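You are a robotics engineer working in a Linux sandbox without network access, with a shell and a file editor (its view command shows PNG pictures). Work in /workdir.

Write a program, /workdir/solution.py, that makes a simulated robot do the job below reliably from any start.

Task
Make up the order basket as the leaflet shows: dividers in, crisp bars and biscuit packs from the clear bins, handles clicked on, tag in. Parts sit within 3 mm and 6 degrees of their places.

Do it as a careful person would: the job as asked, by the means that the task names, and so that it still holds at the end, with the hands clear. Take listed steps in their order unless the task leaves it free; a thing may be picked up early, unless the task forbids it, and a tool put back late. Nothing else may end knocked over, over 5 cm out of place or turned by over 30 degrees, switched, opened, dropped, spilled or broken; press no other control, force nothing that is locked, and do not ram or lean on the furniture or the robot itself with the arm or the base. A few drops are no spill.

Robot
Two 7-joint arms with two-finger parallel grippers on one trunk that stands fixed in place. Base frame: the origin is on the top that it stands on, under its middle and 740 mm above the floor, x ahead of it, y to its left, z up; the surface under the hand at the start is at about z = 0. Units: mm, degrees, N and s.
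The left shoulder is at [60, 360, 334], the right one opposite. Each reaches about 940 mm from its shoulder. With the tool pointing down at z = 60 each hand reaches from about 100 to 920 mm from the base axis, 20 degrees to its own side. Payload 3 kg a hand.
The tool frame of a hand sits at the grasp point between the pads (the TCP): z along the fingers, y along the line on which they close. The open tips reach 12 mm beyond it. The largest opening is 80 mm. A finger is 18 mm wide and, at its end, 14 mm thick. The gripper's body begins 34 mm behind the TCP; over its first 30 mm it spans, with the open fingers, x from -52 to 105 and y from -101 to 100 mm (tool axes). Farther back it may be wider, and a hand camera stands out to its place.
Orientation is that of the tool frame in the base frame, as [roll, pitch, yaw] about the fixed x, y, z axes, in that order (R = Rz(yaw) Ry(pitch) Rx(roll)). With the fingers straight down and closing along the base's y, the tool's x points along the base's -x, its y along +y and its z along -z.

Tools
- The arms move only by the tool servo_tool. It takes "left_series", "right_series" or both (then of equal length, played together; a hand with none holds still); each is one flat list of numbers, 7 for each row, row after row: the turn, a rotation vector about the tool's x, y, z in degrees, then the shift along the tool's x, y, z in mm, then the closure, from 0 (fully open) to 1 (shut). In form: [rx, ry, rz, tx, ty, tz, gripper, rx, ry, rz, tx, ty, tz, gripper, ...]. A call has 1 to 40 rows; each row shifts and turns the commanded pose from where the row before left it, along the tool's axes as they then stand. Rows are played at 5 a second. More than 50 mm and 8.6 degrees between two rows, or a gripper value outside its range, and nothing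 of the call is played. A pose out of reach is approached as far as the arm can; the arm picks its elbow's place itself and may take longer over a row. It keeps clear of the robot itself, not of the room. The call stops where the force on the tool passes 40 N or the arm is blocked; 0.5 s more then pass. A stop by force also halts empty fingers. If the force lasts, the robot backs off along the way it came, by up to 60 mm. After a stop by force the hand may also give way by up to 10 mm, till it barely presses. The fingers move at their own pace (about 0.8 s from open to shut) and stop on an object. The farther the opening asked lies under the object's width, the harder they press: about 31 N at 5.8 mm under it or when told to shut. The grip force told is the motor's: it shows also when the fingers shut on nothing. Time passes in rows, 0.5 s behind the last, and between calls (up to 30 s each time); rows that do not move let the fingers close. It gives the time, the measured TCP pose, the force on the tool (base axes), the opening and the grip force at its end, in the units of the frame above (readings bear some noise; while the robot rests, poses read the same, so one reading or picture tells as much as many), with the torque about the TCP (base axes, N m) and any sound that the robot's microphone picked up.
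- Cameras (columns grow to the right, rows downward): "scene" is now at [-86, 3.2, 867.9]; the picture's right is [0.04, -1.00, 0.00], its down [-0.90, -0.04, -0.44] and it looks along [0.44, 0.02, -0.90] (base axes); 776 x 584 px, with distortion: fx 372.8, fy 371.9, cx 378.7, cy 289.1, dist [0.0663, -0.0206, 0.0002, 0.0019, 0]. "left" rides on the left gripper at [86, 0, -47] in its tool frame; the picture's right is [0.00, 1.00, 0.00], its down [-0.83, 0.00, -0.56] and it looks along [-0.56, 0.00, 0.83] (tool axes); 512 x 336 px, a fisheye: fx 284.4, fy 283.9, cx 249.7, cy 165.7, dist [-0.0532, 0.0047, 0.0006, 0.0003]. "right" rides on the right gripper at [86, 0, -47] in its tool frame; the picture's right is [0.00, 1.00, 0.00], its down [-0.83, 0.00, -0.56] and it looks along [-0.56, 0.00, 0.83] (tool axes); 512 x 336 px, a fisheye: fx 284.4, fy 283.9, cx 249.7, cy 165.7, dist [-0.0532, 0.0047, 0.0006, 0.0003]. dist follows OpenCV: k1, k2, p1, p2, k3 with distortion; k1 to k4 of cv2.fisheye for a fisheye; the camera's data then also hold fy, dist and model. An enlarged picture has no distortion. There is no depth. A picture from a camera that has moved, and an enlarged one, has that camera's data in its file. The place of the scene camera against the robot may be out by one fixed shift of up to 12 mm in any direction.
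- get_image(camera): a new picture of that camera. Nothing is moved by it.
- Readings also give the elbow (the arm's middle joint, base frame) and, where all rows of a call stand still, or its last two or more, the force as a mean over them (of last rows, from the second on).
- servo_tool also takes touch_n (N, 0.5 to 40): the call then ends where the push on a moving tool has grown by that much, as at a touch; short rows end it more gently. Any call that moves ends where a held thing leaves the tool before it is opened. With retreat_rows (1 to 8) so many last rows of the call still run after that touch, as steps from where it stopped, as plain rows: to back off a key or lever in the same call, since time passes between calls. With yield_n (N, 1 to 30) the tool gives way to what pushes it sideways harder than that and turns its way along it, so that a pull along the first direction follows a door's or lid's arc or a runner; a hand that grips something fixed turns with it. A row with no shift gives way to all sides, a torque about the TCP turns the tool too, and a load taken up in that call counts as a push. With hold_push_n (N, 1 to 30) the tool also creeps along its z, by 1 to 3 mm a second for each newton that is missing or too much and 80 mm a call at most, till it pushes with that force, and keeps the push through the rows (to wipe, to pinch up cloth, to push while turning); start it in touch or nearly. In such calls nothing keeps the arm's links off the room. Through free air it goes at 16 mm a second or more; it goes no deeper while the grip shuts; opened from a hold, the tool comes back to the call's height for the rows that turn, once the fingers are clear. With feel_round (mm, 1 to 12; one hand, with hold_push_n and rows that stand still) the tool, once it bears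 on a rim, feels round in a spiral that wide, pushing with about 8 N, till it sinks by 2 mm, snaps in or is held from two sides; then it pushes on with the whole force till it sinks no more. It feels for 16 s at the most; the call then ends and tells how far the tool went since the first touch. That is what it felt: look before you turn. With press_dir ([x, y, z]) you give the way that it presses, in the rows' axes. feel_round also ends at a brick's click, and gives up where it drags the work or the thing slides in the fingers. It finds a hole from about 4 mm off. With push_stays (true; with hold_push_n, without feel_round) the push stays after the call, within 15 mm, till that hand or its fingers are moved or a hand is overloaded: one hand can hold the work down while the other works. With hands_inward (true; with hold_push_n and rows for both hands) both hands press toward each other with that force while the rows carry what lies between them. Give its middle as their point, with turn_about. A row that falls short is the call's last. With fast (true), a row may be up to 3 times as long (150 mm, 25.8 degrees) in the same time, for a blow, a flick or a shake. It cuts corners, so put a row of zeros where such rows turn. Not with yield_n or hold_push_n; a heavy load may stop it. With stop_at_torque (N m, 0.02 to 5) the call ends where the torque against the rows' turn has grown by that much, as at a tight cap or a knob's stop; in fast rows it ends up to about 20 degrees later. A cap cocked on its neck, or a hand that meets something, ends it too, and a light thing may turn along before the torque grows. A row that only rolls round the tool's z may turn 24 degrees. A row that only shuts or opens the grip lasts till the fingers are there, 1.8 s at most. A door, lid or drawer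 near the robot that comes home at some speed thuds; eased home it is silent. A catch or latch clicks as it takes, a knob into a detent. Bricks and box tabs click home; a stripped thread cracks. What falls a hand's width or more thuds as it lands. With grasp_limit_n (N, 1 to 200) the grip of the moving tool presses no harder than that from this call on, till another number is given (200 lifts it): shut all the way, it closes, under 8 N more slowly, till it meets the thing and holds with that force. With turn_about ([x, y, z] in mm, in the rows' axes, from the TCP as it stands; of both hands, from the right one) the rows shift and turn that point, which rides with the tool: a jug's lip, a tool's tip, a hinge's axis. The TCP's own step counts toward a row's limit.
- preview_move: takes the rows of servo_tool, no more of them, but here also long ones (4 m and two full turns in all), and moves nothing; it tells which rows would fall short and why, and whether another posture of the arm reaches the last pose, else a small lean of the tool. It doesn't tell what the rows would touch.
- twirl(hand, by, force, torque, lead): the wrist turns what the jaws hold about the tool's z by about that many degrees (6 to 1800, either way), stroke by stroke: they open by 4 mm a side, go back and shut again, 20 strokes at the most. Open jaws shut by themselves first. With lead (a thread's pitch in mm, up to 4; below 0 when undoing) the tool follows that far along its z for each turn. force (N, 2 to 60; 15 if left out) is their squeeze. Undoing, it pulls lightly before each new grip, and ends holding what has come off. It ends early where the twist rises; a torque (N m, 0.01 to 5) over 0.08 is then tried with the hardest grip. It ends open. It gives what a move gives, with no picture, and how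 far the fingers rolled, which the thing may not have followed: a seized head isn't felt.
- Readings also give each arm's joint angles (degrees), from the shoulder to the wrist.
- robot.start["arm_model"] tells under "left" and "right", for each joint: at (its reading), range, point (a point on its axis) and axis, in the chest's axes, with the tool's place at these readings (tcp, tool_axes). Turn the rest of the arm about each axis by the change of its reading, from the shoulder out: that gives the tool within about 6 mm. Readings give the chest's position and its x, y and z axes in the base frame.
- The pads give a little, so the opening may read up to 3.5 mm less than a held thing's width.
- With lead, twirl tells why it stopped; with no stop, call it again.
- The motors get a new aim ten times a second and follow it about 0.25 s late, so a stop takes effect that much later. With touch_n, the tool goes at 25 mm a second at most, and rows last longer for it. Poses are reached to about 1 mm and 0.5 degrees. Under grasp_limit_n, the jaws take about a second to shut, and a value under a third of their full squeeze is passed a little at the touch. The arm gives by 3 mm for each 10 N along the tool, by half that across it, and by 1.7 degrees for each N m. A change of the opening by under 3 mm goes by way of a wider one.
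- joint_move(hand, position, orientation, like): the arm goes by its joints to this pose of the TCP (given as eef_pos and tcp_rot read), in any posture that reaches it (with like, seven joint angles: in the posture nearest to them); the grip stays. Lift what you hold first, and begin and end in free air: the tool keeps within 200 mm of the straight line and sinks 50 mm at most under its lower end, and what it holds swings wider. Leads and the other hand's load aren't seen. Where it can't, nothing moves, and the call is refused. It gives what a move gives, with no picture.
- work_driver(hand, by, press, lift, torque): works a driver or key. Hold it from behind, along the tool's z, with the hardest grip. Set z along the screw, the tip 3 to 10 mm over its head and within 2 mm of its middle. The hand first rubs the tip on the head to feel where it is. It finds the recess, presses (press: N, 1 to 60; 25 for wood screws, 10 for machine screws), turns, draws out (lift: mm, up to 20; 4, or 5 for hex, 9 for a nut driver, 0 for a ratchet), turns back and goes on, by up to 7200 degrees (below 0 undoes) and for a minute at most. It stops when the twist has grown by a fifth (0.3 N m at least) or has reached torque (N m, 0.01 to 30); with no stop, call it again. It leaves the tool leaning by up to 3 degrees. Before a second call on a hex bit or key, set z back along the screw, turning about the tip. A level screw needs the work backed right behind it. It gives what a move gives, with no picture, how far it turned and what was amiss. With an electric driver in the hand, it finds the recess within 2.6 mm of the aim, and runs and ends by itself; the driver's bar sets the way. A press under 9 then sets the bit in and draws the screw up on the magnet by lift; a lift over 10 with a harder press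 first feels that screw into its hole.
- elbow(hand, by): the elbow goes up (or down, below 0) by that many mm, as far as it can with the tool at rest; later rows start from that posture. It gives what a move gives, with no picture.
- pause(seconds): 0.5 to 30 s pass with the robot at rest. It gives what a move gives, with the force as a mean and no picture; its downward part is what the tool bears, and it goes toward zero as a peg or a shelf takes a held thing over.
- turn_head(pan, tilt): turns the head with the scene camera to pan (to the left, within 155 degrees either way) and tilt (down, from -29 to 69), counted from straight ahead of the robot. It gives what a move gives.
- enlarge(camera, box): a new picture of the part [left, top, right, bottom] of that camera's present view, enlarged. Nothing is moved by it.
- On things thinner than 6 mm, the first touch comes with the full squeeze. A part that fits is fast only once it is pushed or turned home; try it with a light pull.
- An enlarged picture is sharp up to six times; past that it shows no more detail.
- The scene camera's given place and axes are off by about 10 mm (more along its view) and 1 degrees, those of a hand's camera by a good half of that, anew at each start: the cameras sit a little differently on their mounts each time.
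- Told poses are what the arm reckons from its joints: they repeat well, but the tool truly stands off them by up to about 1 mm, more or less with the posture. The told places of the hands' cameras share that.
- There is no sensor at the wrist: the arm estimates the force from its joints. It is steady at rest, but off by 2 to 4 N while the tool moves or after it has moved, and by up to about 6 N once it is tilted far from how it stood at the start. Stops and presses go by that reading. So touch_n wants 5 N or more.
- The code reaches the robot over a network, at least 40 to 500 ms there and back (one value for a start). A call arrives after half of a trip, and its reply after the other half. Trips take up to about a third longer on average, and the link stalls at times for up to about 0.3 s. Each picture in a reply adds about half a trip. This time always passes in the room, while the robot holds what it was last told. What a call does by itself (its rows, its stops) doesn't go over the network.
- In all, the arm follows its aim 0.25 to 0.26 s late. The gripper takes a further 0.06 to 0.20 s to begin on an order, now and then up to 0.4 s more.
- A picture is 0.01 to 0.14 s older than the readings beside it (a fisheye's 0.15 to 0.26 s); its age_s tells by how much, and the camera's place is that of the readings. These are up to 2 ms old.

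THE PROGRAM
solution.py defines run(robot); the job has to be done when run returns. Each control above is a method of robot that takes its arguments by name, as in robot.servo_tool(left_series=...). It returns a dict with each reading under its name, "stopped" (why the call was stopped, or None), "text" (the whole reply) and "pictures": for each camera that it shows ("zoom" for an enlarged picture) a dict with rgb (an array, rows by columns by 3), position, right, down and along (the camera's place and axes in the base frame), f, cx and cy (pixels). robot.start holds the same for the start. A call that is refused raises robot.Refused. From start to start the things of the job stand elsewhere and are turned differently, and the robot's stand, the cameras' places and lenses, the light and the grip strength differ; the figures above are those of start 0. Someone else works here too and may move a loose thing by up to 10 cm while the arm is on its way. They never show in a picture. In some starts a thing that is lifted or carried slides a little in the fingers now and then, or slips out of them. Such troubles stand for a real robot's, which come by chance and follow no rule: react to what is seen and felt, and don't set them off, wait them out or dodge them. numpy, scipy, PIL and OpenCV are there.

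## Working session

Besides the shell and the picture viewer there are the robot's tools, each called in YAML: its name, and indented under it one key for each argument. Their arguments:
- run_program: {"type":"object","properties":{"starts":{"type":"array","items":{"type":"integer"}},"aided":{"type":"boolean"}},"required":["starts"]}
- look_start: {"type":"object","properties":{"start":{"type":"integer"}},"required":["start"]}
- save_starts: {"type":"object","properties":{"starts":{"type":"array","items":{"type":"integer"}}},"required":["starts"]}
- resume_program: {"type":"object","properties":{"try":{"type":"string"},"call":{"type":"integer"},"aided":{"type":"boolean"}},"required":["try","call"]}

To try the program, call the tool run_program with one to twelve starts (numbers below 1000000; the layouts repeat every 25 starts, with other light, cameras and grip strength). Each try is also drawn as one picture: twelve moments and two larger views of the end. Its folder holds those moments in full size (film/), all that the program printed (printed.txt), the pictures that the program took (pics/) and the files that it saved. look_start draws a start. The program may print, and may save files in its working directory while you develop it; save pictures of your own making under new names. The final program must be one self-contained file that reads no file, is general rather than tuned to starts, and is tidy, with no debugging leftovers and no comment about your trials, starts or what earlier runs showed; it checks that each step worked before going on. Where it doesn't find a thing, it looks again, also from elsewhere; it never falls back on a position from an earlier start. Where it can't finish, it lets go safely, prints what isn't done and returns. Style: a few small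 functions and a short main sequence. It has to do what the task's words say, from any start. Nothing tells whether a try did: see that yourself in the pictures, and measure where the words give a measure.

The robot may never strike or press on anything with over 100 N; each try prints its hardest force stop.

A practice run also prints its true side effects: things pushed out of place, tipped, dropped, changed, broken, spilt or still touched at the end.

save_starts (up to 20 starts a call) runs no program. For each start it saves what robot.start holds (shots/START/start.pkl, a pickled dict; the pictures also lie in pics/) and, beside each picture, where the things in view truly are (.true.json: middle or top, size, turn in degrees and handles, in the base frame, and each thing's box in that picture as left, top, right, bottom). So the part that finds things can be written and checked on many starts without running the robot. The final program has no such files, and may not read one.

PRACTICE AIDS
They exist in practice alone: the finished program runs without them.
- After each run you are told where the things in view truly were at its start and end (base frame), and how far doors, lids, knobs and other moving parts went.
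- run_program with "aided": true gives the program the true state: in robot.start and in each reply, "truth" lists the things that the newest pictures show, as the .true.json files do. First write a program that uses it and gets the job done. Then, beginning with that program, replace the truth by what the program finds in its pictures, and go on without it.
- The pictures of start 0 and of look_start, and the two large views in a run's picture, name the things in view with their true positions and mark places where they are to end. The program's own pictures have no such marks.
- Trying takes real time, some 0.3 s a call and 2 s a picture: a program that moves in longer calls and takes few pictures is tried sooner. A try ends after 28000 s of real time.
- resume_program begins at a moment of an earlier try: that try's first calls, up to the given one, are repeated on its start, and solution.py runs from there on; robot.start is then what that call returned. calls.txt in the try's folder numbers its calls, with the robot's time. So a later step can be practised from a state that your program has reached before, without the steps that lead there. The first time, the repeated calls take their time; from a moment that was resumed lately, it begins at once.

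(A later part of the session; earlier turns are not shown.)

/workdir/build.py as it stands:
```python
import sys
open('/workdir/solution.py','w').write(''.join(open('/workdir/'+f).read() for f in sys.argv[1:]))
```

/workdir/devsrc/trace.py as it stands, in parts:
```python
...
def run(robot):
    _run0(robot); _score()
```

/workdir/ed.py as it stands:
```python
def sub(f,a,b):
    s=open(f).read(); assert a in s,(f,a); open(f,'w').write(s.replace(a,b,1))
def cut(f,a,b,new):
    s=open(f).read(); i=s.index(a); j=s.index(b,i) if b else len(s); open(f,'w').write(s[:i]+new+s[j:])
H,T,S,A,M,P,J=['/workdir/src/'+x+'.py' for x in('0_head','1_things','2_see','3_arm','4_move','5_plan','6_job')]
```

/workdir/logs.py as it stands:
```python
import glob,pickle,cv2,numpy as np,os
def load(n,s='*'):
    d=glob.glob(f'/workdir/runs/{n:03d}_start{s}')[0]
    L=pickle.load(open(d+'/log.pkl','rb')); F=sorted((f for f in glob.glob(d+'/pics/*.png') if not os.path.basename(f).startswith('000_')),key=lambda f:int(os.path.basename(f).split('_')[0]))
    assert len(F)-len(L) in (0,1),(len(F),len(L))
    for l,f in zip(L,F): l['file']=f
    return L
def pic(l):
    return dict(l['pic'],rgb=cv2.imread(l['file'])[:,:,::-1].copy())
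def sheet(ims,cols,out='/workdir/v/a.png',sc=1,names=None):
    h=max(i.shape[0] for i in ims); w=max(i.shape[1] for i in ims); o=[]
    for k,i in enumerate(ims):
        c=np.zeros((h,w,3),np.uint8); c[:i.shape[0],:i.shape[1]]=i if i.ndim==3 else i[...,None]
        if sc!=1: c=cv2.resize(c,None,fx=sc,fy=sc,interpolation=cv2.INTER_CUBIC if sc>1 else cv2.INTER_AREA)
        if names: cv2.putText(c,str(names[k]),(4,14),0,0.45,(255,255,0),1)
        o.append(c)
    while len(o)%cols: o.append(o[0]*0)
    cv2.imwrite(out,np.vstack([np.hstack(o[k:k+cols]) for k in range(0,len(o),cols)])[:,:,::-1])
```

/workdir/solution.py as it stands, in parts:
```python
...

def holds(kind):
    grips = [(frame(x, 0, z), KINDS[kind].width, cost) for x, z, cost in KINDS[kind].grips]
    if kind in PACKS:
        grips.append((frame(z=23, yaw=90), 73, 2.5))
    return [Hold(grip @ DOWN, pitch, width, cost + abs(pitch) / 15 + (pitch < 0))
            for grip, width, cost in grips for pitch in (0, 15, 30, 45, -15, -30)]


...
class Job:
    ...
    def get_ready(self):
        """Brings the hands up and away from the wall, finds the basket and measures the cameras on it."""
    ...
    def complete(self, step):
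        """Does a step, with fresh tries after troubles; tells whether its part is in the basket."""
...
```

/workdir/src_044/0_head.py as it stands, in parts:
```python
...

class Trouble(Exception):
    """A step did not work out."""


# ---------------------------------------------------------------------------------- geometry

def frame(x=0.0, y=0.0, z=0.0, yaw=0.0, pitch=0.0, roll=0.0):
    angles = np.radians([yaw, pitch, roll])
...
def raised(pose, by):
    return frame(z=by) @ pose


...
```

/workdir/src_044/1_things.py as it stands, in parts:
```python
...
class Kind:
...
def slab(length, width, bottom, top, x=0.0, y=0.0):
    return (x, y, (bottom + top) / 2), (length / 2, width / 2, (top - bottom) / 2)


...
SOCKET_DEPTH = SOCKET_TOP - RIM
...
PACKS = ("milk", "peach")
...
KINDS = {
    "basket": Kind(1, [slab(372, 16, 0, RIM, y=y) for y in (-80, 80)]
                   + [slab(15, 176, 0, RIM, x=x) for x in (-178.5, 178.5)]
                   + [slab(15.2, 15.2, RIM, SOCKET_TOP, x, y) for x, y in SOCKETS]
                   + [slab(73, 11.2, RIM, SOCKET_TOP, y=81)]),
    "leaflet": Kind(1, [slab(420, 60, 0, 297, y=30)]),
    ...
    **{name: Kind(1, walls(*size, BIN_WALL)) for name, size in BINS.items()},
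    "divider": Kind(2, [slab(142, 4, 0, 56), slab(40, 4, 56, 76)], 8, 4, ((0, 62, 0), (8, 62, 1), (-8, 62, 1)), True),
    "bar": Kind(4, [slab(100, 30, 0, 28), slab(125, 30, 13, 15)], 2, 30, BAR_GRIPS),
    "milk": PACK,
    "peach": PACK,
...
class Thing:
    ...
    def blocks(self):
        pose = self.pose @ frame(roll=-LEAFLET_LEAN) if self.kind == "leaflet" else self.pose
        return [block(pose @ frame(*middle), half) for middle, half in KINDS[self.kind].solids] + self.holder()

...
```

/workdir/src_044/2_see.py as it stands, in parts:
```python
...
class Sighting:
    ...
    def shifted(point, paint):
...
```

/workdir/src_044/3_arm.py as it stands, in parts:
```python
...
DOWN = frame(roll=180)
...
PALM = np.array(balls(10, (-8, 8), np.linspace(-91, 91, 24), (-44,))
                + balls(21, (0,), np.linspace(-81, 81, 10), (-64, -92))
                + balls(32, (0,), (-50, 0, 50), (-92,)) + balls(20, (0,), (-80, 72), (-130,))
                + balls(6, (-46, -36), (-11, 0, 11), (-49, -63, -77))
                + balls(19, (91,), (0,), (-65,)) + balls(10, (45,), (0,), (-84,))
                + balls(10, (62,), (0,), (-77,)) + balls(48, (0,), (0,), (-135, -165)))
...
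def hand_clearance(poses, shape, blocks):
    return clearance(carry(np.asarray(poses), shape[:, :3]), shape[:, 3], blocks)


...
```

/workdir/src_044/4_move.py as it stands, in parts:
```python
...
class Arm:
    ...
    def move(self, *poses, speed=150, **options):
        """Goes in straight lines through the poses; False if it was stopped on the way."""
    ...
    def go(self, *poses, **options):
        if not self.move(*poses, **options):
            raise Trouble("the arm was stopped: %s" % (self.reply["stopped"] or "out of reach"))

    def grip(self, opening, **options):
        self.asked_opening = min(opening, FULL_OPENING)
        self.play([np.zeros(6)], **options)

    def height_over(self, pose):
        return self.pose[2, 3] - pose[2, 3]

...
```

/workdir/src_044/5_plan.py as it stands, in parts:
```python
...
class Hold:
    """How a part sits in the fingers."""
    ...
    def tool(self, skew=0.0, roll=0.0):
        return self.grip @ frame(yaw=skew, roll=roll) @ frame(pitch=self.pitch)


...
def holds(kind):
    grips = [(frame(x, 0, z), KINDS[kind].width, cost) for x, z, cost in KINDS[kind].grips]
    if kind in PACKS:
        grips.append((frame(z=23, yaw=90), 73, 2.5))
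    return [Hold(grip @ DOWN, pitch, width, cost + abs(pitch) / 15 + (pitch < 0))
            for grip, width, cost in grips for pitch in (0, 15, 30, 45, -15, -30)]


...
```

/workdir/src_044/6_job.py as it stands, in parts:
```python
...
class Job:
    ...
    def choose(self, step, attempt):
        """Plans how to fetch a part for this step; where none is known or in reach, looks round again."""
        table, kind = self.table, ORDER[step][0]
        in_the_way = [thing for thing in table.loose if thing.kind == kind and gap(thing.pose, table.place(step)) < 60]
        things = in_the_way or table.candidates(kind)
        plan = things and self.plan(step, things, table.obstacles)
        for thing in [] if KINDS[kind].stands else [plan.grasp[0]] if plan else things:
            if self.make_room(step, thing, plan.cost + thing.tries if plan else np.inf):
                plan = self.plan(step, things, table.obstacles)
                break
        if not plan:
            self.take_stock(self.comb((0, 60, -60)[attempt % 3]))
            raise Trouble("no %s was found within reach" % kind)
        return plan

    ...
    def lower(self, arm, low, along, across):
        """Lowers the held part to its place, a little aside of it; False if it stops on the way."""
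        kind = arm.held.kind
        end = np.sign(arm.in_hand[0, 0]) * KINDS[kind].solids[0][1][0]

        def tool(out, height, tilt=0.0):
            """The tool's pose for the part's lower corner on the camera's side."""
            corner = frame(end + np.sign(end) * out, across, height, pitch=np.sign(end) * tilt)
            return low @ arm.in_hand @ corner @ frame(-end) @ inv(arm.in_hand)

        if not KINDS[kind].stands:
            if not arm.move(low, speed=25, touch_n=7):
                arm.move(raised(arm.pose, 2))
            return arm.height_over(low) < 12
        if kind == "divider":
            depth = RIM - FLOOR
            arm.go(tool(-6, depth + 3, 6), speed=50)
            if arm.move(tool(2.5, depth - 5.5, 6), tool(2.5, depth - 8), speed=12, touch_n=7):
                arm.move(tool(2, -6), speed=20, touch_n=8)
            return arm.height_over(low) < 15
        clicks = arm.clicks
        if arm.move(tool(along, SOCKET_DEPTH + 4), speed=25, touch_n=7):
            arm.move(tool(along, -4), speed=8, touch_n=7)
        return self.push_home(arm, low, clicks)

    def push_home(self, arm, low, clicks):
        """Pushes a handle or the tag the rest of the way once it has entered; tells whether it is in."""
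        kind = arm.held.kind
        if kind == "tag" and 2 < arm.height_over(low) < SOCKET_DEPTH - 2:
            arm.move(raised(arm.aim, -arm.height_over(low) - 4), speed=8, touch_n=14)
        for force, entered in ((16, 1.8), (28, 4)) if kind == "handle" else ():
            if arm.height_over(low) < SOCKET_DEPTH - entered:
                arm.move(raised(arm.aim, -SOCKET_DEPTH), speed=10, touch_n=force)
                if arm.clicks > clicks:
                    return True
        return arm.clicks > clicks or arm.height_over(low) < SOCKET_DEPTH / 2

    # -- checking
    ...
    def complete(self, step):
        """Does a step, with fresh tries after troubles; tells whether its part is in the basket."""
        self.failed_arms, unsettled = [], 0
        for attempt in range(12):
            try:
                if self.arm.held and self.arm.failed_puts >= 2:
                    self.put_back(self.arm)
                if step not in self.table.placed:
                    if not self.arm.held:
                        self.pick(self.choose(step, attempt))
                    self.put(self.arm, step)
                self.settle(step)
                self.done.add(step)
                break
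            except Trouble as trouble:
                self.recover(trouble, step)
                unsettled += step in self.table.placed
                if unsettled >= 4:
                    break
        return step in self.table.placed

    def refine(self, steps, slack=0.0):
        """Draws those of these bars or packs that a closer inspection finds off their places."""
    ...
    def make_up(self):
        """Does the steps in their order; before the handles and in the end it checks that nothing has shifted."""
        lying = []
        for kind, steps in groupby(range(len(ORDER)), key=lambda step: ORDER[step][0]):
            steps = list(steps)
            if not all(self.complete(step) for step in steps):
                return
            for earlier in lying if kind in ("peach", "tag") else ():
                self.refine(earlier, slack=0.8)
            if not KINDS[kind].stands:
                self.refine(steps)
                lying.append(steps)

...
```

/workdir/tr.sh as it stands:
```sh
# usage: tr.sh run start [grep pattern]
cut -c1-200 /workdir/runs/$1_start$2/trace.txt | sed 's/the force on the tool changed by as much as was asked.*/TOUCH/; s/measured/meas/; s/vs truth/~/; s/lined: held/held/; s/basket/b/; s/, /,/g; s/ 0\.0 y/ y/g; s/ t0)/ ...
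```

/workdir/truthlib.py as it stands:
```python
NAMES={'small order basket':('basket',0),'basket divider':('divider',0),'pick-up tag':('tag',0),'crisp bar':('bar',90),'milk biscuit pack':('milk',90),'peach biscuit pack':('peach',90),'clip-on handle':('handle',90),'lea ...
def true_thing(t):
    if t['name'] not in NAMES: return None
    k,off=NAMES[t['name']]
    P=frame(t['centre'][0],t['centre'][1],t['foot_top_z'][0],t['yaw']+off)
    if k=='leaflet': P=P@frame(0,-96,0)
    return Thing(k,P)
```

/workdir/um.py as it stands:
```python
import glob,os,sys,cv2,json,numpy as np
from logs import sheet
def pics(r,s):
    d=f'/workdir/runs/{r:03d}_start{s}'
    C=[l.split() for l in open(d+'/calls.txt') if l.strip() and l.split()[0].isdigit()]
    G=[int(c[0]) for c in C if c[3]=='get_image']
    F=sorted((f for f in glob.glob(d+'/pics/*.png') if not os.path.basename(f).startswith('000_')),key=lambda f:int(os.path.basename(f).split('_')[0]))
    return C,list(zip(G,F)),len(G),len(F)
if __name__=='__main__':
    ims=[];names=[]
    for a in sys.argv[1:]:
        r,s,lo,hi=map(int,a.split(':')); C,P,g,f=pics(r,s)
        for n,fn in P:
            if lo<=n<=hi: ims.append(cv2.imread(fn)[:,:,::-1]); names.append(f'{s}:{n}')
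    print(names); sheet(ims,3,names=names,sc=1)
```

View /workdir/v/a.png

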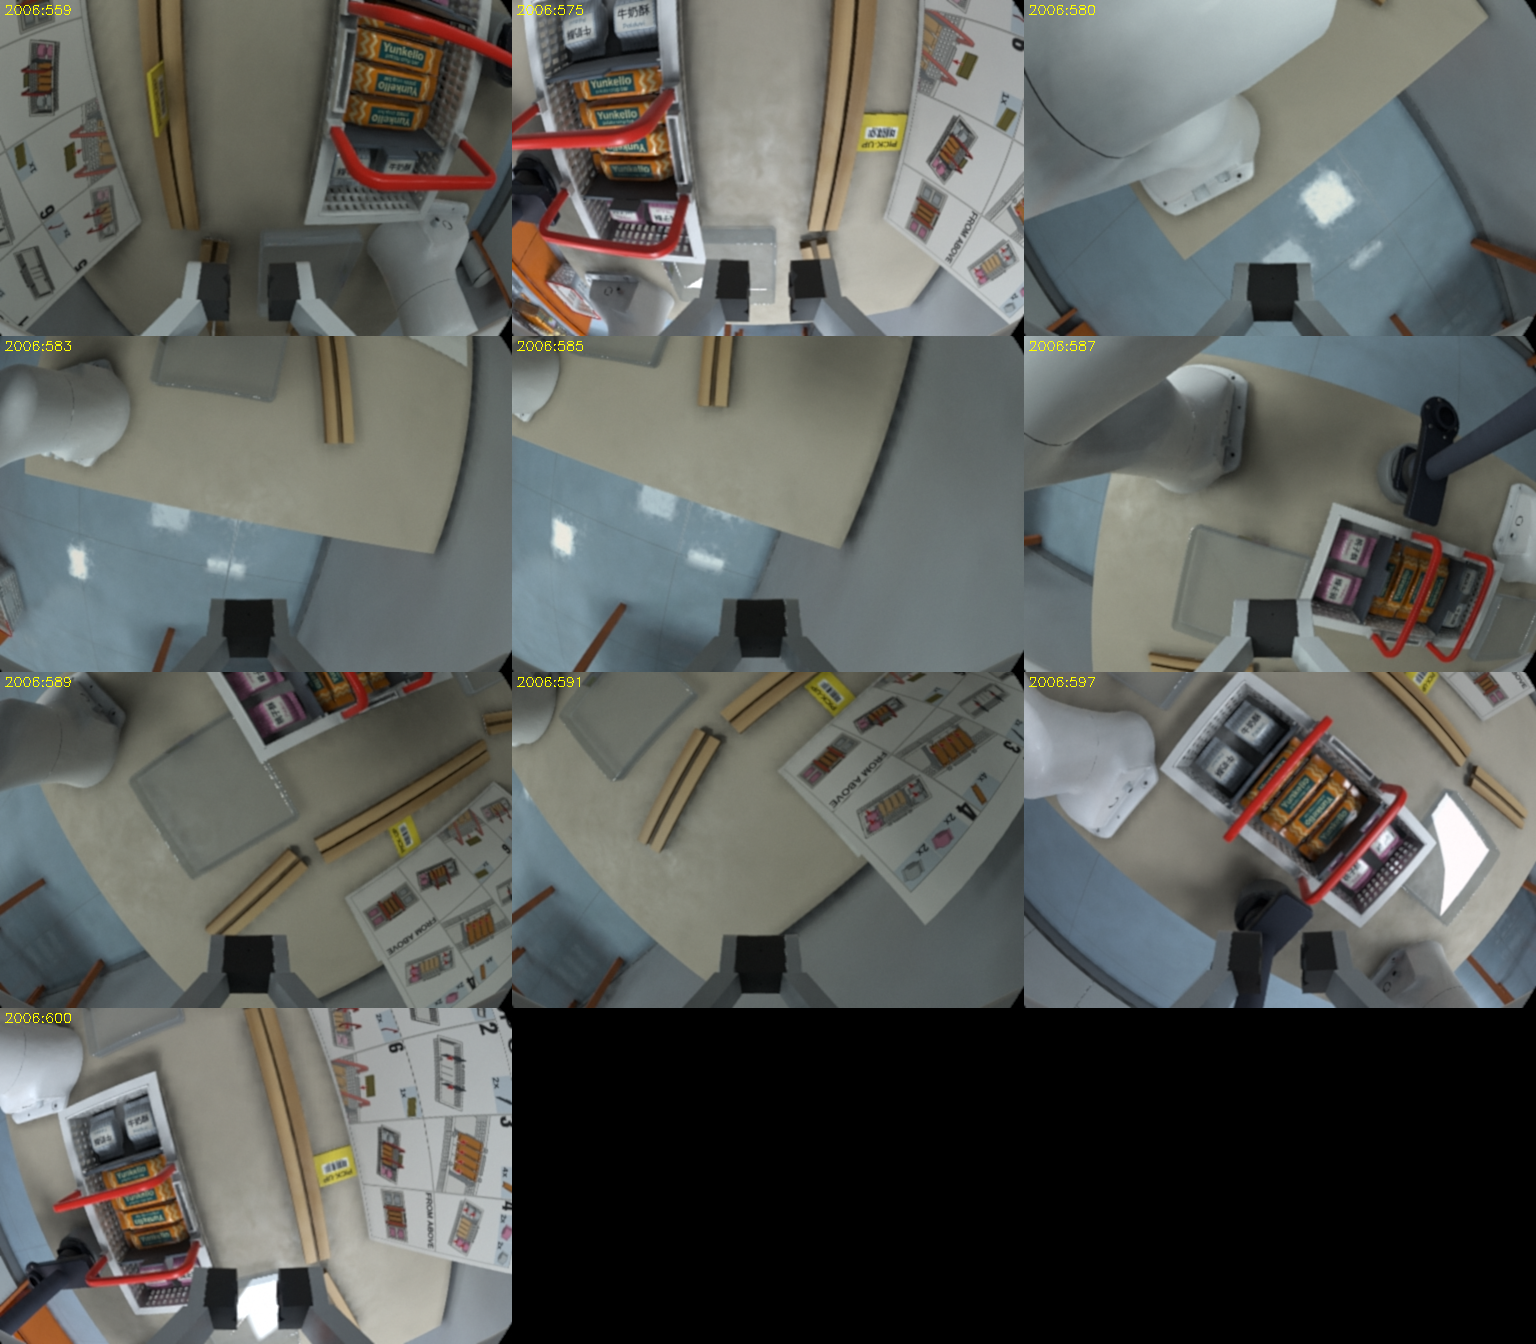

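```bash
cd /workdir && python3 - <<'EOF'
from um import *
C,P,g,f=pics(44,2008)
print(' '.join((f'[{c[0]}]' if c[3]=='get_image' else c[3][0]+'%.1f'%(float(c[1])-float(p[1]))) for p,c in zip(C,C[1:]) if 385<=int(c[0])<=446))
EOF
rm -f v/a.png; python3 um.py 44:2008:415:446
python3 - <<'EOF'
import glob,re
for f in sorted(glob.glob('/workdir/runs/0[2-4]*/trace.txt')):
    k=None; out=[]; last=None
    for l in open(f):
        m=re.search(r'PICK (\w+)',l)
        if m: k=m.group(1); last=None; grip=re.search(r'cost \S+ (\[.*?\] \S+)',l); grip=grip and grip.group(1)
        m=re.search(r'lined: held \S+ \((\S+) (\S+) (\S+) y\S+ t(\d+)\) slid \[(\S+), (\S+), (\S+)\] pitch (\S+)',l)
        if m:
            x,y,z,t,a,b,c,p=map(float,m.groups())
            if k in('divider','handle','tag'):
                if (abs(z)>2.5 or abs(x)>4 or t>3) and last!=(round(z/3),t//3): out.append(f'{k}{grip} err({x},{z}) t{t:.0f}'); last=(round(z/3),t//3)
            elif (c<-4 or abs(a)>8) and last is None: out.append(f'{k} slid({a},{c}) p{p}'); last=1
        if 'has slid' in l: out.append(k+' SLID')
        if "'stopped'" in l and 'left the tool' in l: out.append(k+' OUT')
    if out: print(f.split('/')[3],'; '.join(out)[:230])
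EOF
```

```text
j2.2 j2.2 s1.3 [388] s2.6 s0.7 s2.2 s1.0 s1.1 s1.8 j2.7 j2.0 j2.0 [398] s1.4 [400] s1.2 s1.6 s1.2 [404] s1.3 s3.1 s1.6 s1.0 s1.1 s1.4 s1.4 [412] s2.2 j2.5 j3.1 j2.9 s1.4 [418] s5.1 s0.8 s2.1 s1.0 s1.1 s1.8 j2.6 j2.5 [427] s1.4 [429] s1.5 s0.9 [432] s1.2 s3.2 s1.9 s2.0 s1.1 s1.2 s1.6 s1.3 [441] j2.6 j1.8 j1.7 [445] j2.7
['2008:418', '2008:427', '2008:429', '2008:432', '2008:441', '2008:445']
023_start108 handle[16.0, 87.0] 15 err(4.4,7.0) t6; handle[16.0, 87.0] 15 err(1.3,7.0) t2; tag[6.0, 47.0] 0 err(-2.7,4.0) t1
023_start138 bar slid(0.8,-4.8) p4.5; milk slid(-0.8,-6.3) p0.9; handle OUT
028_start310 bar slid(-1.8,-5.3) p2.3; tag OUT
028_start314 milk slid(-3.2,-4.8) p-3.1
030_start422 milk slid(-1.5,-6.2) p-0.1
031_start501 peach slid(-0.3,-4.8) p-0.2
031_start505 peach slid(3.2,-4.5) p-0.1
031_start514 peach slid(8.4,-0.2) p-3.4
031_start523 milk slid(2.4,-5.9) p-1.4
032_start601 divider OUT; peach slid(0.0,-9.3) p-2.8
032_start606 peach slid(-8.6,-2.4) p1.9; handle[16.0, 87.0] 0 err(4.3,6.0) t7
032_start608 bar slid(-3.9,-7.0) p7.1
032_start610 handle[16.0, 87.0] 0 err(-1.8,1.0) t6
032_start616 tag[6.0, 47.0] -15 err(-2.9,-0.0) t7
032_start619 handle[16.0, 87.0] 15 err(1.4,5.0) t3; handle[16.0, 87.0] 15 err(1.4,4.0) t3; handle[16.0, 87.0] 15 err(1.7,6.0) t3; handle[16.0, 87.0] 0 err(-2.8,1.0) t4
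033_start700 tag OUT
033_start701 bar slid(0.0,-4.1) p-3.4; peach slid(-1.4,-4.6) p-0.2
033_start716 milk slid(8.1,1.8) p1.3
033_start718 milk slid(2.7,-6.2) p1.7
033_start721 divider[0.0, 62.0] 15 err(0.9,20.0) t4; divider OUT
033_start738 bar slid(1.5,-5.7) p4.6; peach slid(1.4,-4.5) p-1.3; handle[16.0, 87.0] 45 err(-2.0,3.0) t3
035_start738 tag[0.0, 47.0] -15 err(-0.4,0.1) t25
036_start801 divider OUT
036_start809 divider[0.0, 62.0] 0 err(0.0,16.0) t3; divider[0.0, 62.0] 0 err(-0.5,17.0) t3; divider[0.0, 62.0] 0 err(-4.9,15.0) t7; divider[0.0, 62.0] 0 err(-3.9,17.0) t6; divider[0.0, 62.0] 0 err(-4.9,16.0) t7; divider[0.0, 62.0] 0 err(-5.3,1
036_start811 milk slid(0.3,-9.4) p2.7; tag[6.0, 47.0] 0 err(-0.5,4.0) t2
036_start814 milk slid(0.8,-5.8) p-3.8; handle[16.0, 87.0] 0 err(-1.3,9.0) t4
036_start816 handle[16.0, 87.0] 45 err(-1.3,4.0) t4
036_start821 milk slid(-1.2,-6.6) p1.6; peach slid(-0.3,-7.3) p1.6
036_start823 milk OUT
037_start902 divider[0.0, 62.0] 15 err(1.3,-3.0) t1
037_start906 peach slid(-8.2,-2.0) p0.7
037_start910 handle OUT
037_start922 milk slid(-0.4,-5.1) p0.9
040_start1000 peach slid(-1.2,-5.0) p-2.0; handle[16.0, 87.0] 0 err(-2.8,7.0) t4; handle[16.0, 87.0] 0 err(-1.4,3.0) t2
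040_start1001 milk slid(-1.3,-6.7) p1.0; tag[6.0, 47.0] 0 err(1.8,4.0) t3; tag[6.0, 47.0] 0 err(2.0,5.0) t3; tag[6.0, 47.0] 0 err(3.0,6.0) t8; tag[6.0, 47.0] 0 err(-1.0,3.0) t9
040_start1016 milk slid(0.3,-4.4) p-3.3
040_start1018 bar slid(-3.6,-8.7) p7.1; milk slid(-2.5,-5.1) p-0.3
040_start1020 peach slid(-0.5,-8.4) p-1.4; peach slid(0.6,-8.8) p1.4
040_start1024 milk slid(2.2,-7.0) p-0.7
043_start1103 bar slid(-1.1,-5.6) p4.3; milk slid(-0.6,-7.7) p-1.1; peach slid(2.7,-7.9) p-0.9
043_start1109 peach OUT
043_start1113 divider OUT
043_start1118 milk slid(-2.5,-6.9) p-1.0
043_start1120 peach slid(0.5,-5.2) p0.0
043_start1122 milk slid(-0.5,-8.0) p-2.2; peach slid(-1.9,-5.6) p1.9
043_start1124 handle[16.0, 87.0] 0 err(-5.1,0.0) t4
```

View /workdir/v/a.png

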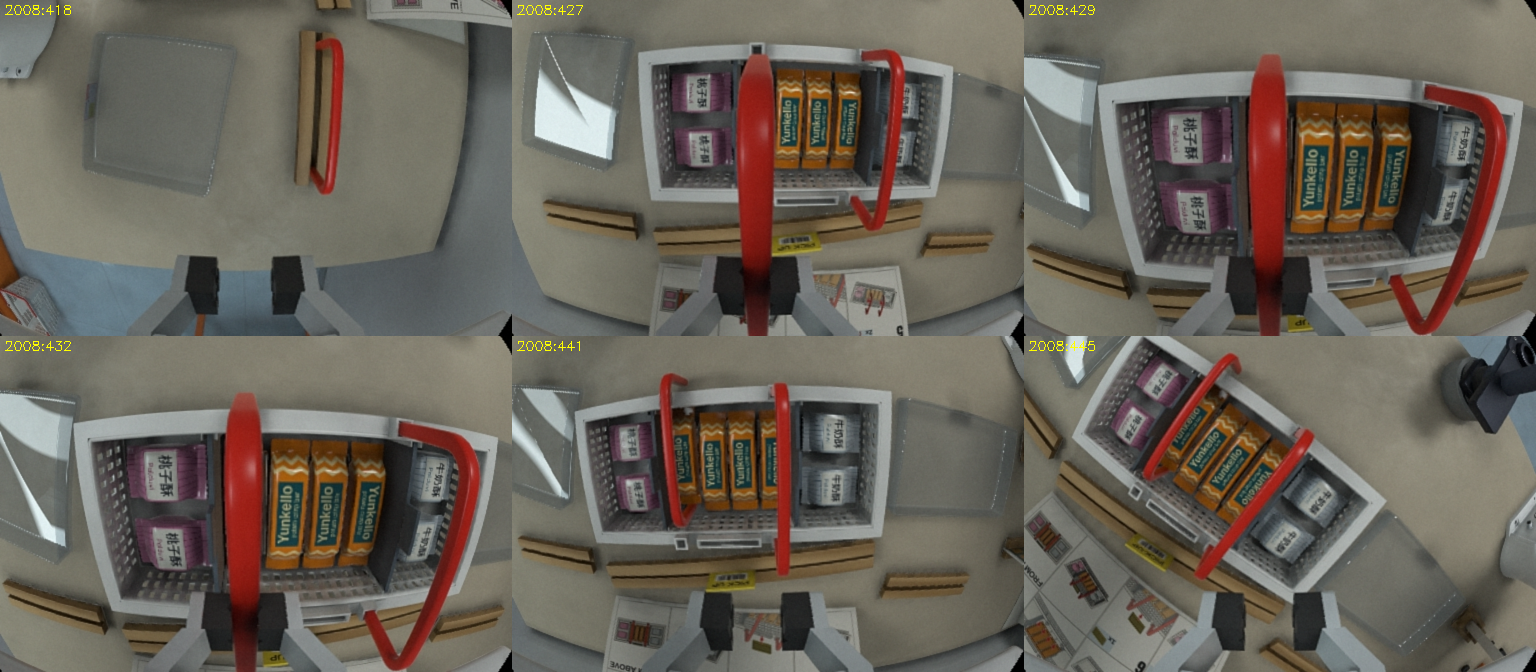

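```bash
cd /workdir && for d in runs/03[1-7]_start* runs/04[03]_start*; do awk '/PICK/{k=$4} /lowered True/{ line=$0; sub(/.*lowered True \([^)]*\) \[/,"",line); sub(/\].*/,"",line); split(line,a,", "); print k, a[3]}' $d/trace.txt; done | sort -k1,1 -k2,2g | awk '{n[$1]++; if(n[$1]<=4) lo[$1]=lo[$1]" "$2; hi[$1]=p2[$1]" "p1[$1]" "$2; p2[$1]=p1[$1]; p1[$1]=$2} END{for(k in n) print k,n[k],"low",lo[k],"high",hi[k]}'
cat > e83.py <<'EOF'
from ed import *
sub(H,'''class Trouble(Exception):
    """A step did not work out."""
''','''class Trouble(Exception):
    """A step did not work out."""


class Missing(Trouble):
    """No part for a step is to be had."""
''')
sub(J,'raise Trouble("no %s was found within reach" % kind)','raise Missing("no %s was found within reach" % kind)')
sub(J,'''        self.failed_arms, unsettled = [], 0
''','''        self.failed_arms, unsettled, searches = [], 0, 0
''')
sub(J,'''                if unsettled >= 4:
''','''                searches += isinstance(trouble, Missing)
                if unsettled >= 4 or searches >= 5:
''')
sub(J,'''        """Pushes a handle or the tag the rest of the way once it has entered; tells whether it is in."""
        kind = arm.held.kind
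''','''        """Pushes a handle or the tag the rest of the way once it has entered; tells whether it is in.

        One that meets nothing on its way down has swung aside in the fingers, and is to be taken anew.
        """
        kind = arm.held.kind
''')
sub(J,'''            if arm.height_over(low) < SOCKET_DEPTH - entered:
                arm.move(raised(arm.aim, -SOCKET_DEPTH), speed=10, touch_n=force)
                if arm.clicks > clicks:
                    return True
        return arm.clicks > clicks or arm.height_over(low) < SOCKET_DEPTH / 2
''','''            if -3 < arm.height_over(low) < SOCKET_DEPTH - entered:
                arm.move(raised(arm.aim, -SOCKET_DEPTH), speed=10, touch_n=force)
                if arm.clicks > clicks:
                    return True
        if arm.clicks == clicks and arm.height_over(low) <= -3:
            arm.failed_puts = 2
            raise Trouble("the %s has missed its place" % kind)
        return arm.clicks > clicks or arm.height_over(low) < SOCKET_DEPTH / 2
''')
sub(J,'''            for earlier in lying if kind in ("peach", "tag") else ():
                self.refine(earlier, slack=0.8)
''','''            for earlier in {"peach": lying, "tag": lying[1:]}.get(kind, ()):
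                self.refine(earlier, slack=0.5)
''')
sub(J,'''        """Does the steps in their order; before the handles and in the end it checks that nothing has shifted."""
''','''        """Does the steps in their order. Bars and packs are checked again before the handles, the packs in the end."""
''')
sub(T,'''    "divider": Kind(2, [slab(142, 4, 0, 56), slab(40, 4, 56, 76)], 8, 4, ((0, 62, 0), (8, 62, 1), (-8, 62, 1)), True),
''','''    "divider": Kind(2, [slab(142, 4, 0, 56), slab(40, 4, 56, 76)], 8, 4,
                    ((0, 49, 0), (0, 55, 0.8), (0, 62, 1.6), (8, 62, 2.6), (-8, 62, 2.6)), True),
''')
sub(P,'''    return [Hold(grip @ DOWN, pitch, width, cost + abs(pitch) / 15 + (pitch < 0))
            for grip, width, cost in grips for pitch in (0, 15, 30, 45, -15, -30)]
''','''    found = [Hold(grip @ DOWN, pitch, width, cost + abs(pitch) / 15 + (pitch < 0))
             for grip, width, cost in grips for pitch in (0, 15, 30, 45, -15, -30)]
    return [hold for hold in found if hand_clearance(hold.tool(), PALM, Thing(kind, frame()).blocks()) > 2.5]
''')
sub(J,'''            arm.go(tool(-6, depth + 3, 6), speed=50)
            if arm.move(tool(2.5, depth - 5.5, 6), tool(2.5, depth - 8), speed=12, touch_n=7):
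''','''            if not arm.move(tool(-6, depth + 3, 6), speed=25, touch_n=7):
                return False
            if arm.move(tool(2.5, depth - 5.5, 6), tool(2.5, depth - 8), speed=12, touch_n=7):
''')
EOF
python3 e83.py; OMP_NUM_THREADS=1 python3 - <<'EOF'
from vlib import *
for k in ('divider','bar','milk','handle','tag'):
    H=holds(k); n=(len(KINDS[k].grips)+(k in PACKS))*6
    print(k,len(H),n, [(int(h.grip[0,3]),int(h.grip[2,3]),h.pitch,round(float(hand_clearance(h.tool(),PALM,Thing(k,frame()).blocks())),1)) for h in H if k=='divider' and h.grip[2,3]<60])
    for x,z,c in KINDS[k].grips:
        for p in (0,15,30,45,-15,-30):
            if not any(h.pitch==p and h.grip[0,3]==x and h.grip[2,3]==z for h in H): print('  dropped',x,z,p,round(float(hand_clearance(frame(x,0,z)@DOWN@frame(pitch=p),PALM,Thing(k,frame()).blocks())),1),end=';')
    print()
EOF
grep -h "divider" runs/036_start809/trace.txt | cut -c1-120 | head -5; sh tr.sh 036 809 'lowered|Step|PUT' | head -14 | cut -c1-120
```

```text
tag 79 low  -0.4 -0.3 -0.3 -0.3 high 0.5 3.0 3.2
divider 166 low  -2.3 -1.4 -0.8 -0.8 high 0.5 0.5 0.5
handle 156 low  -1.4 -0.9 -0.8 -0.7 high 4.1 6.1 7.7
divider 24 30 [(0, 49, 0, 7.1), (0, 49, 15, 3.6), (0, 49, -15, 3.6), (0, 55, 0, 13.1), (0, 55, 15, 9.5), (0, 55, 30, 6.0), (0, 55, -15, 9.5), (0, 55, -30, 6.0)]
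  dropped 0 49 30 1.6;  dropped 0 49 45 -8.0;  dropped 0 49 -30 1.6;  dropped 0 55 45 -4.9;  dropped 0 62 45 2.1;  dropped 8 62 45 2.1;
bar 72 78 []
  dropped -45 27 -30 0.0;  dropped -45 30 -30 1.7;  dropped 45 27 45 -4.9;  dropped 45 30 45 -1.9;  dropped 20 28 45 -3.9;  dropped 20 32 45 0.1;
milk 24 24 []

handle 10 12 []
  dropped 16 87 45 -6.9;  dropped 0 87 45 -6.9;
tag 18 18 []

[53 t=89] PICK divider [491.1, -58.6] left cost 0.3 [0.0, 62.0] 0 4 (180, 0, 0)
Step 1: the divider does not go in
Step 1: the divider does not go in
[141 t=269] PICK divider [492.5, -59.8] right cost 2.2 [0.0, 62.0] 15 4 (0, 0, 0)
[168 t=318]   measured divider True 1.00/0.82/0.59 [0.0, -0.0, 0.0] yaw -0.0 vs truth (1.0 -0.7 0.0 y0.1 t0) basket 1.00
[69 t=146]   lowered False (0,0) [-6.6,-1.1,63.2] [0.5,1.1,0.6]
[73 t=153]   lowered False (0,0) [-7.3,0.1,63.5] [1.1,1.1,0.5]
[77 t=159]   lowered False (2.2,0) [-10.5,1.3,63.2] [1.9,0.8,0.8]
[81 t=165]   lowered False (-2.2,0) [-8.6,0.2,62.9] [2.6,2.0,3.4]
[85 t=172]   lowered False (0,2) [-9.6,2.4,63.0] [0.4,0.2,3.3]
[89 t=178]   lowered False (0,-2) [-9.3,-0.8,63.0] [2.2,2.3,1.1]
[93 t=185]   lowered False (4.2,0) [-8.5,0.5,63.1] [1.7,0.3,1.9]
[97 t=191]   lowered False (-4.2,0) [-8.4,0.8,63.0] [3.0,1.6,2.3]
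Step 1: the divider does not go in
[105 t=207]   lowered False (0,0) [7.6,-1.1,62.8] [0.7,0.5,1.3]
[109 t=213]   lowered False (0,0) [9.3,-0.7,63.0] [1.6,0.5,1.0]
[113 t=220]   lowered False (2.2,0) [9.3,-1.6,62.8] [1.4,1.2,1.0]
[117 t=227]   lowered False (-2.2,0) [9.8,-0.9,62.3] [2.6,1.2,2.3]
[121 t=233]   lowered False (0,2) [8.0,-1.9,62.8] [1.0,0.7,1.6]
```

```bash
cd /workdir && cat > e84.py <<'EOF'
from ed import *
sub(P,'''    return [hold for hold in found if hand_clearance(hold.tool(), PALM, Thing(kind, frame()).blocks()) > 2.5]
''','''    for hold in found if KINDS[kind].stands else ():
        hold.cost += max(0, 3 - hand_clearance(hold.tool(), PALM, Thing(kind, frame()).blocks())) / 2
    return found
''')
sub(P,'''def holds(kind):
''','''def holds(kind):
    """The ways to hold a part; an upright one should stay clear of the palm, which would push it askew."""
''')
EOF
python3 e84.py; cat mk.sh; cat > devsrc/two.py <<'EOF'


def run(robot):
    job = Job(robot)
    job.get_ready()
    print("Step results", [job.complete(step) for step in (0, 1)], job.done)
EOF
python3 build.py src/[0-9]_*.py truthlib.py devsrc/two.py devsrc/trace.py devsrc/spy.py; sed -i 's/    _run0(robot); _score()/    _run0(robot)/' solution.py; OMP_NUM_THREADS=1 python3 -c "import solution as s; print([(int(h.grip[2,3]),h.pitch,round(float(h.cost),1)) for h in s.holds('divider')+s.holds('handle')])"
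```

```text
cd /workdir; python3 build.py src/[0-9]_*.py truthlib.py devsrc/trace.py devsrc/spy.py && python3 -m pyflakes solution.py 2>/dev/null; python3 -c "exec(open('/workdir/solution.py').read())"
[(49, 0, 0.0), (49, 15, 1.0), (49, 30, 2.7), (49, 45, 8.5), (49, -15, 2.0), (49, -30, 3.7), (55, 0, 0.8), (55, 15, 1.8), (55, 30, 2.8), (55, 45, 7.7), (55, -15, 2.8), (55, -30, 3.8), (62, 0, 1.6), (62, 15, 2.6), (62, 30, 3.6), (62, 45, 5.0), (62, -15, 3.6), (62, -30, 4.6), (62, 0, 2.6), (62, 15, 3.6), (62, 30, 4.6), (62, 45, 6.0), (62, -15, 4.6), (62, -30, 5.6), (62, 0, 2.6), (62, 15, 3.6), (62, 30, 4.6), (62, 45, 5.6), (62, -15, 4.6), (62, -30, 5.6), (87, 0, 0.0), (87, 15, 1.0), (87, 30, 2.0), (87, 45, 7.9), (87, -15, 2.0), (87, -30, 3.0), (87, 0, 2.0), (87, 15, 3.0), (87, 30, 4.0), (87, 45, 9.9), (87, -15, 4.0), (87, -30, 5.0)]
```

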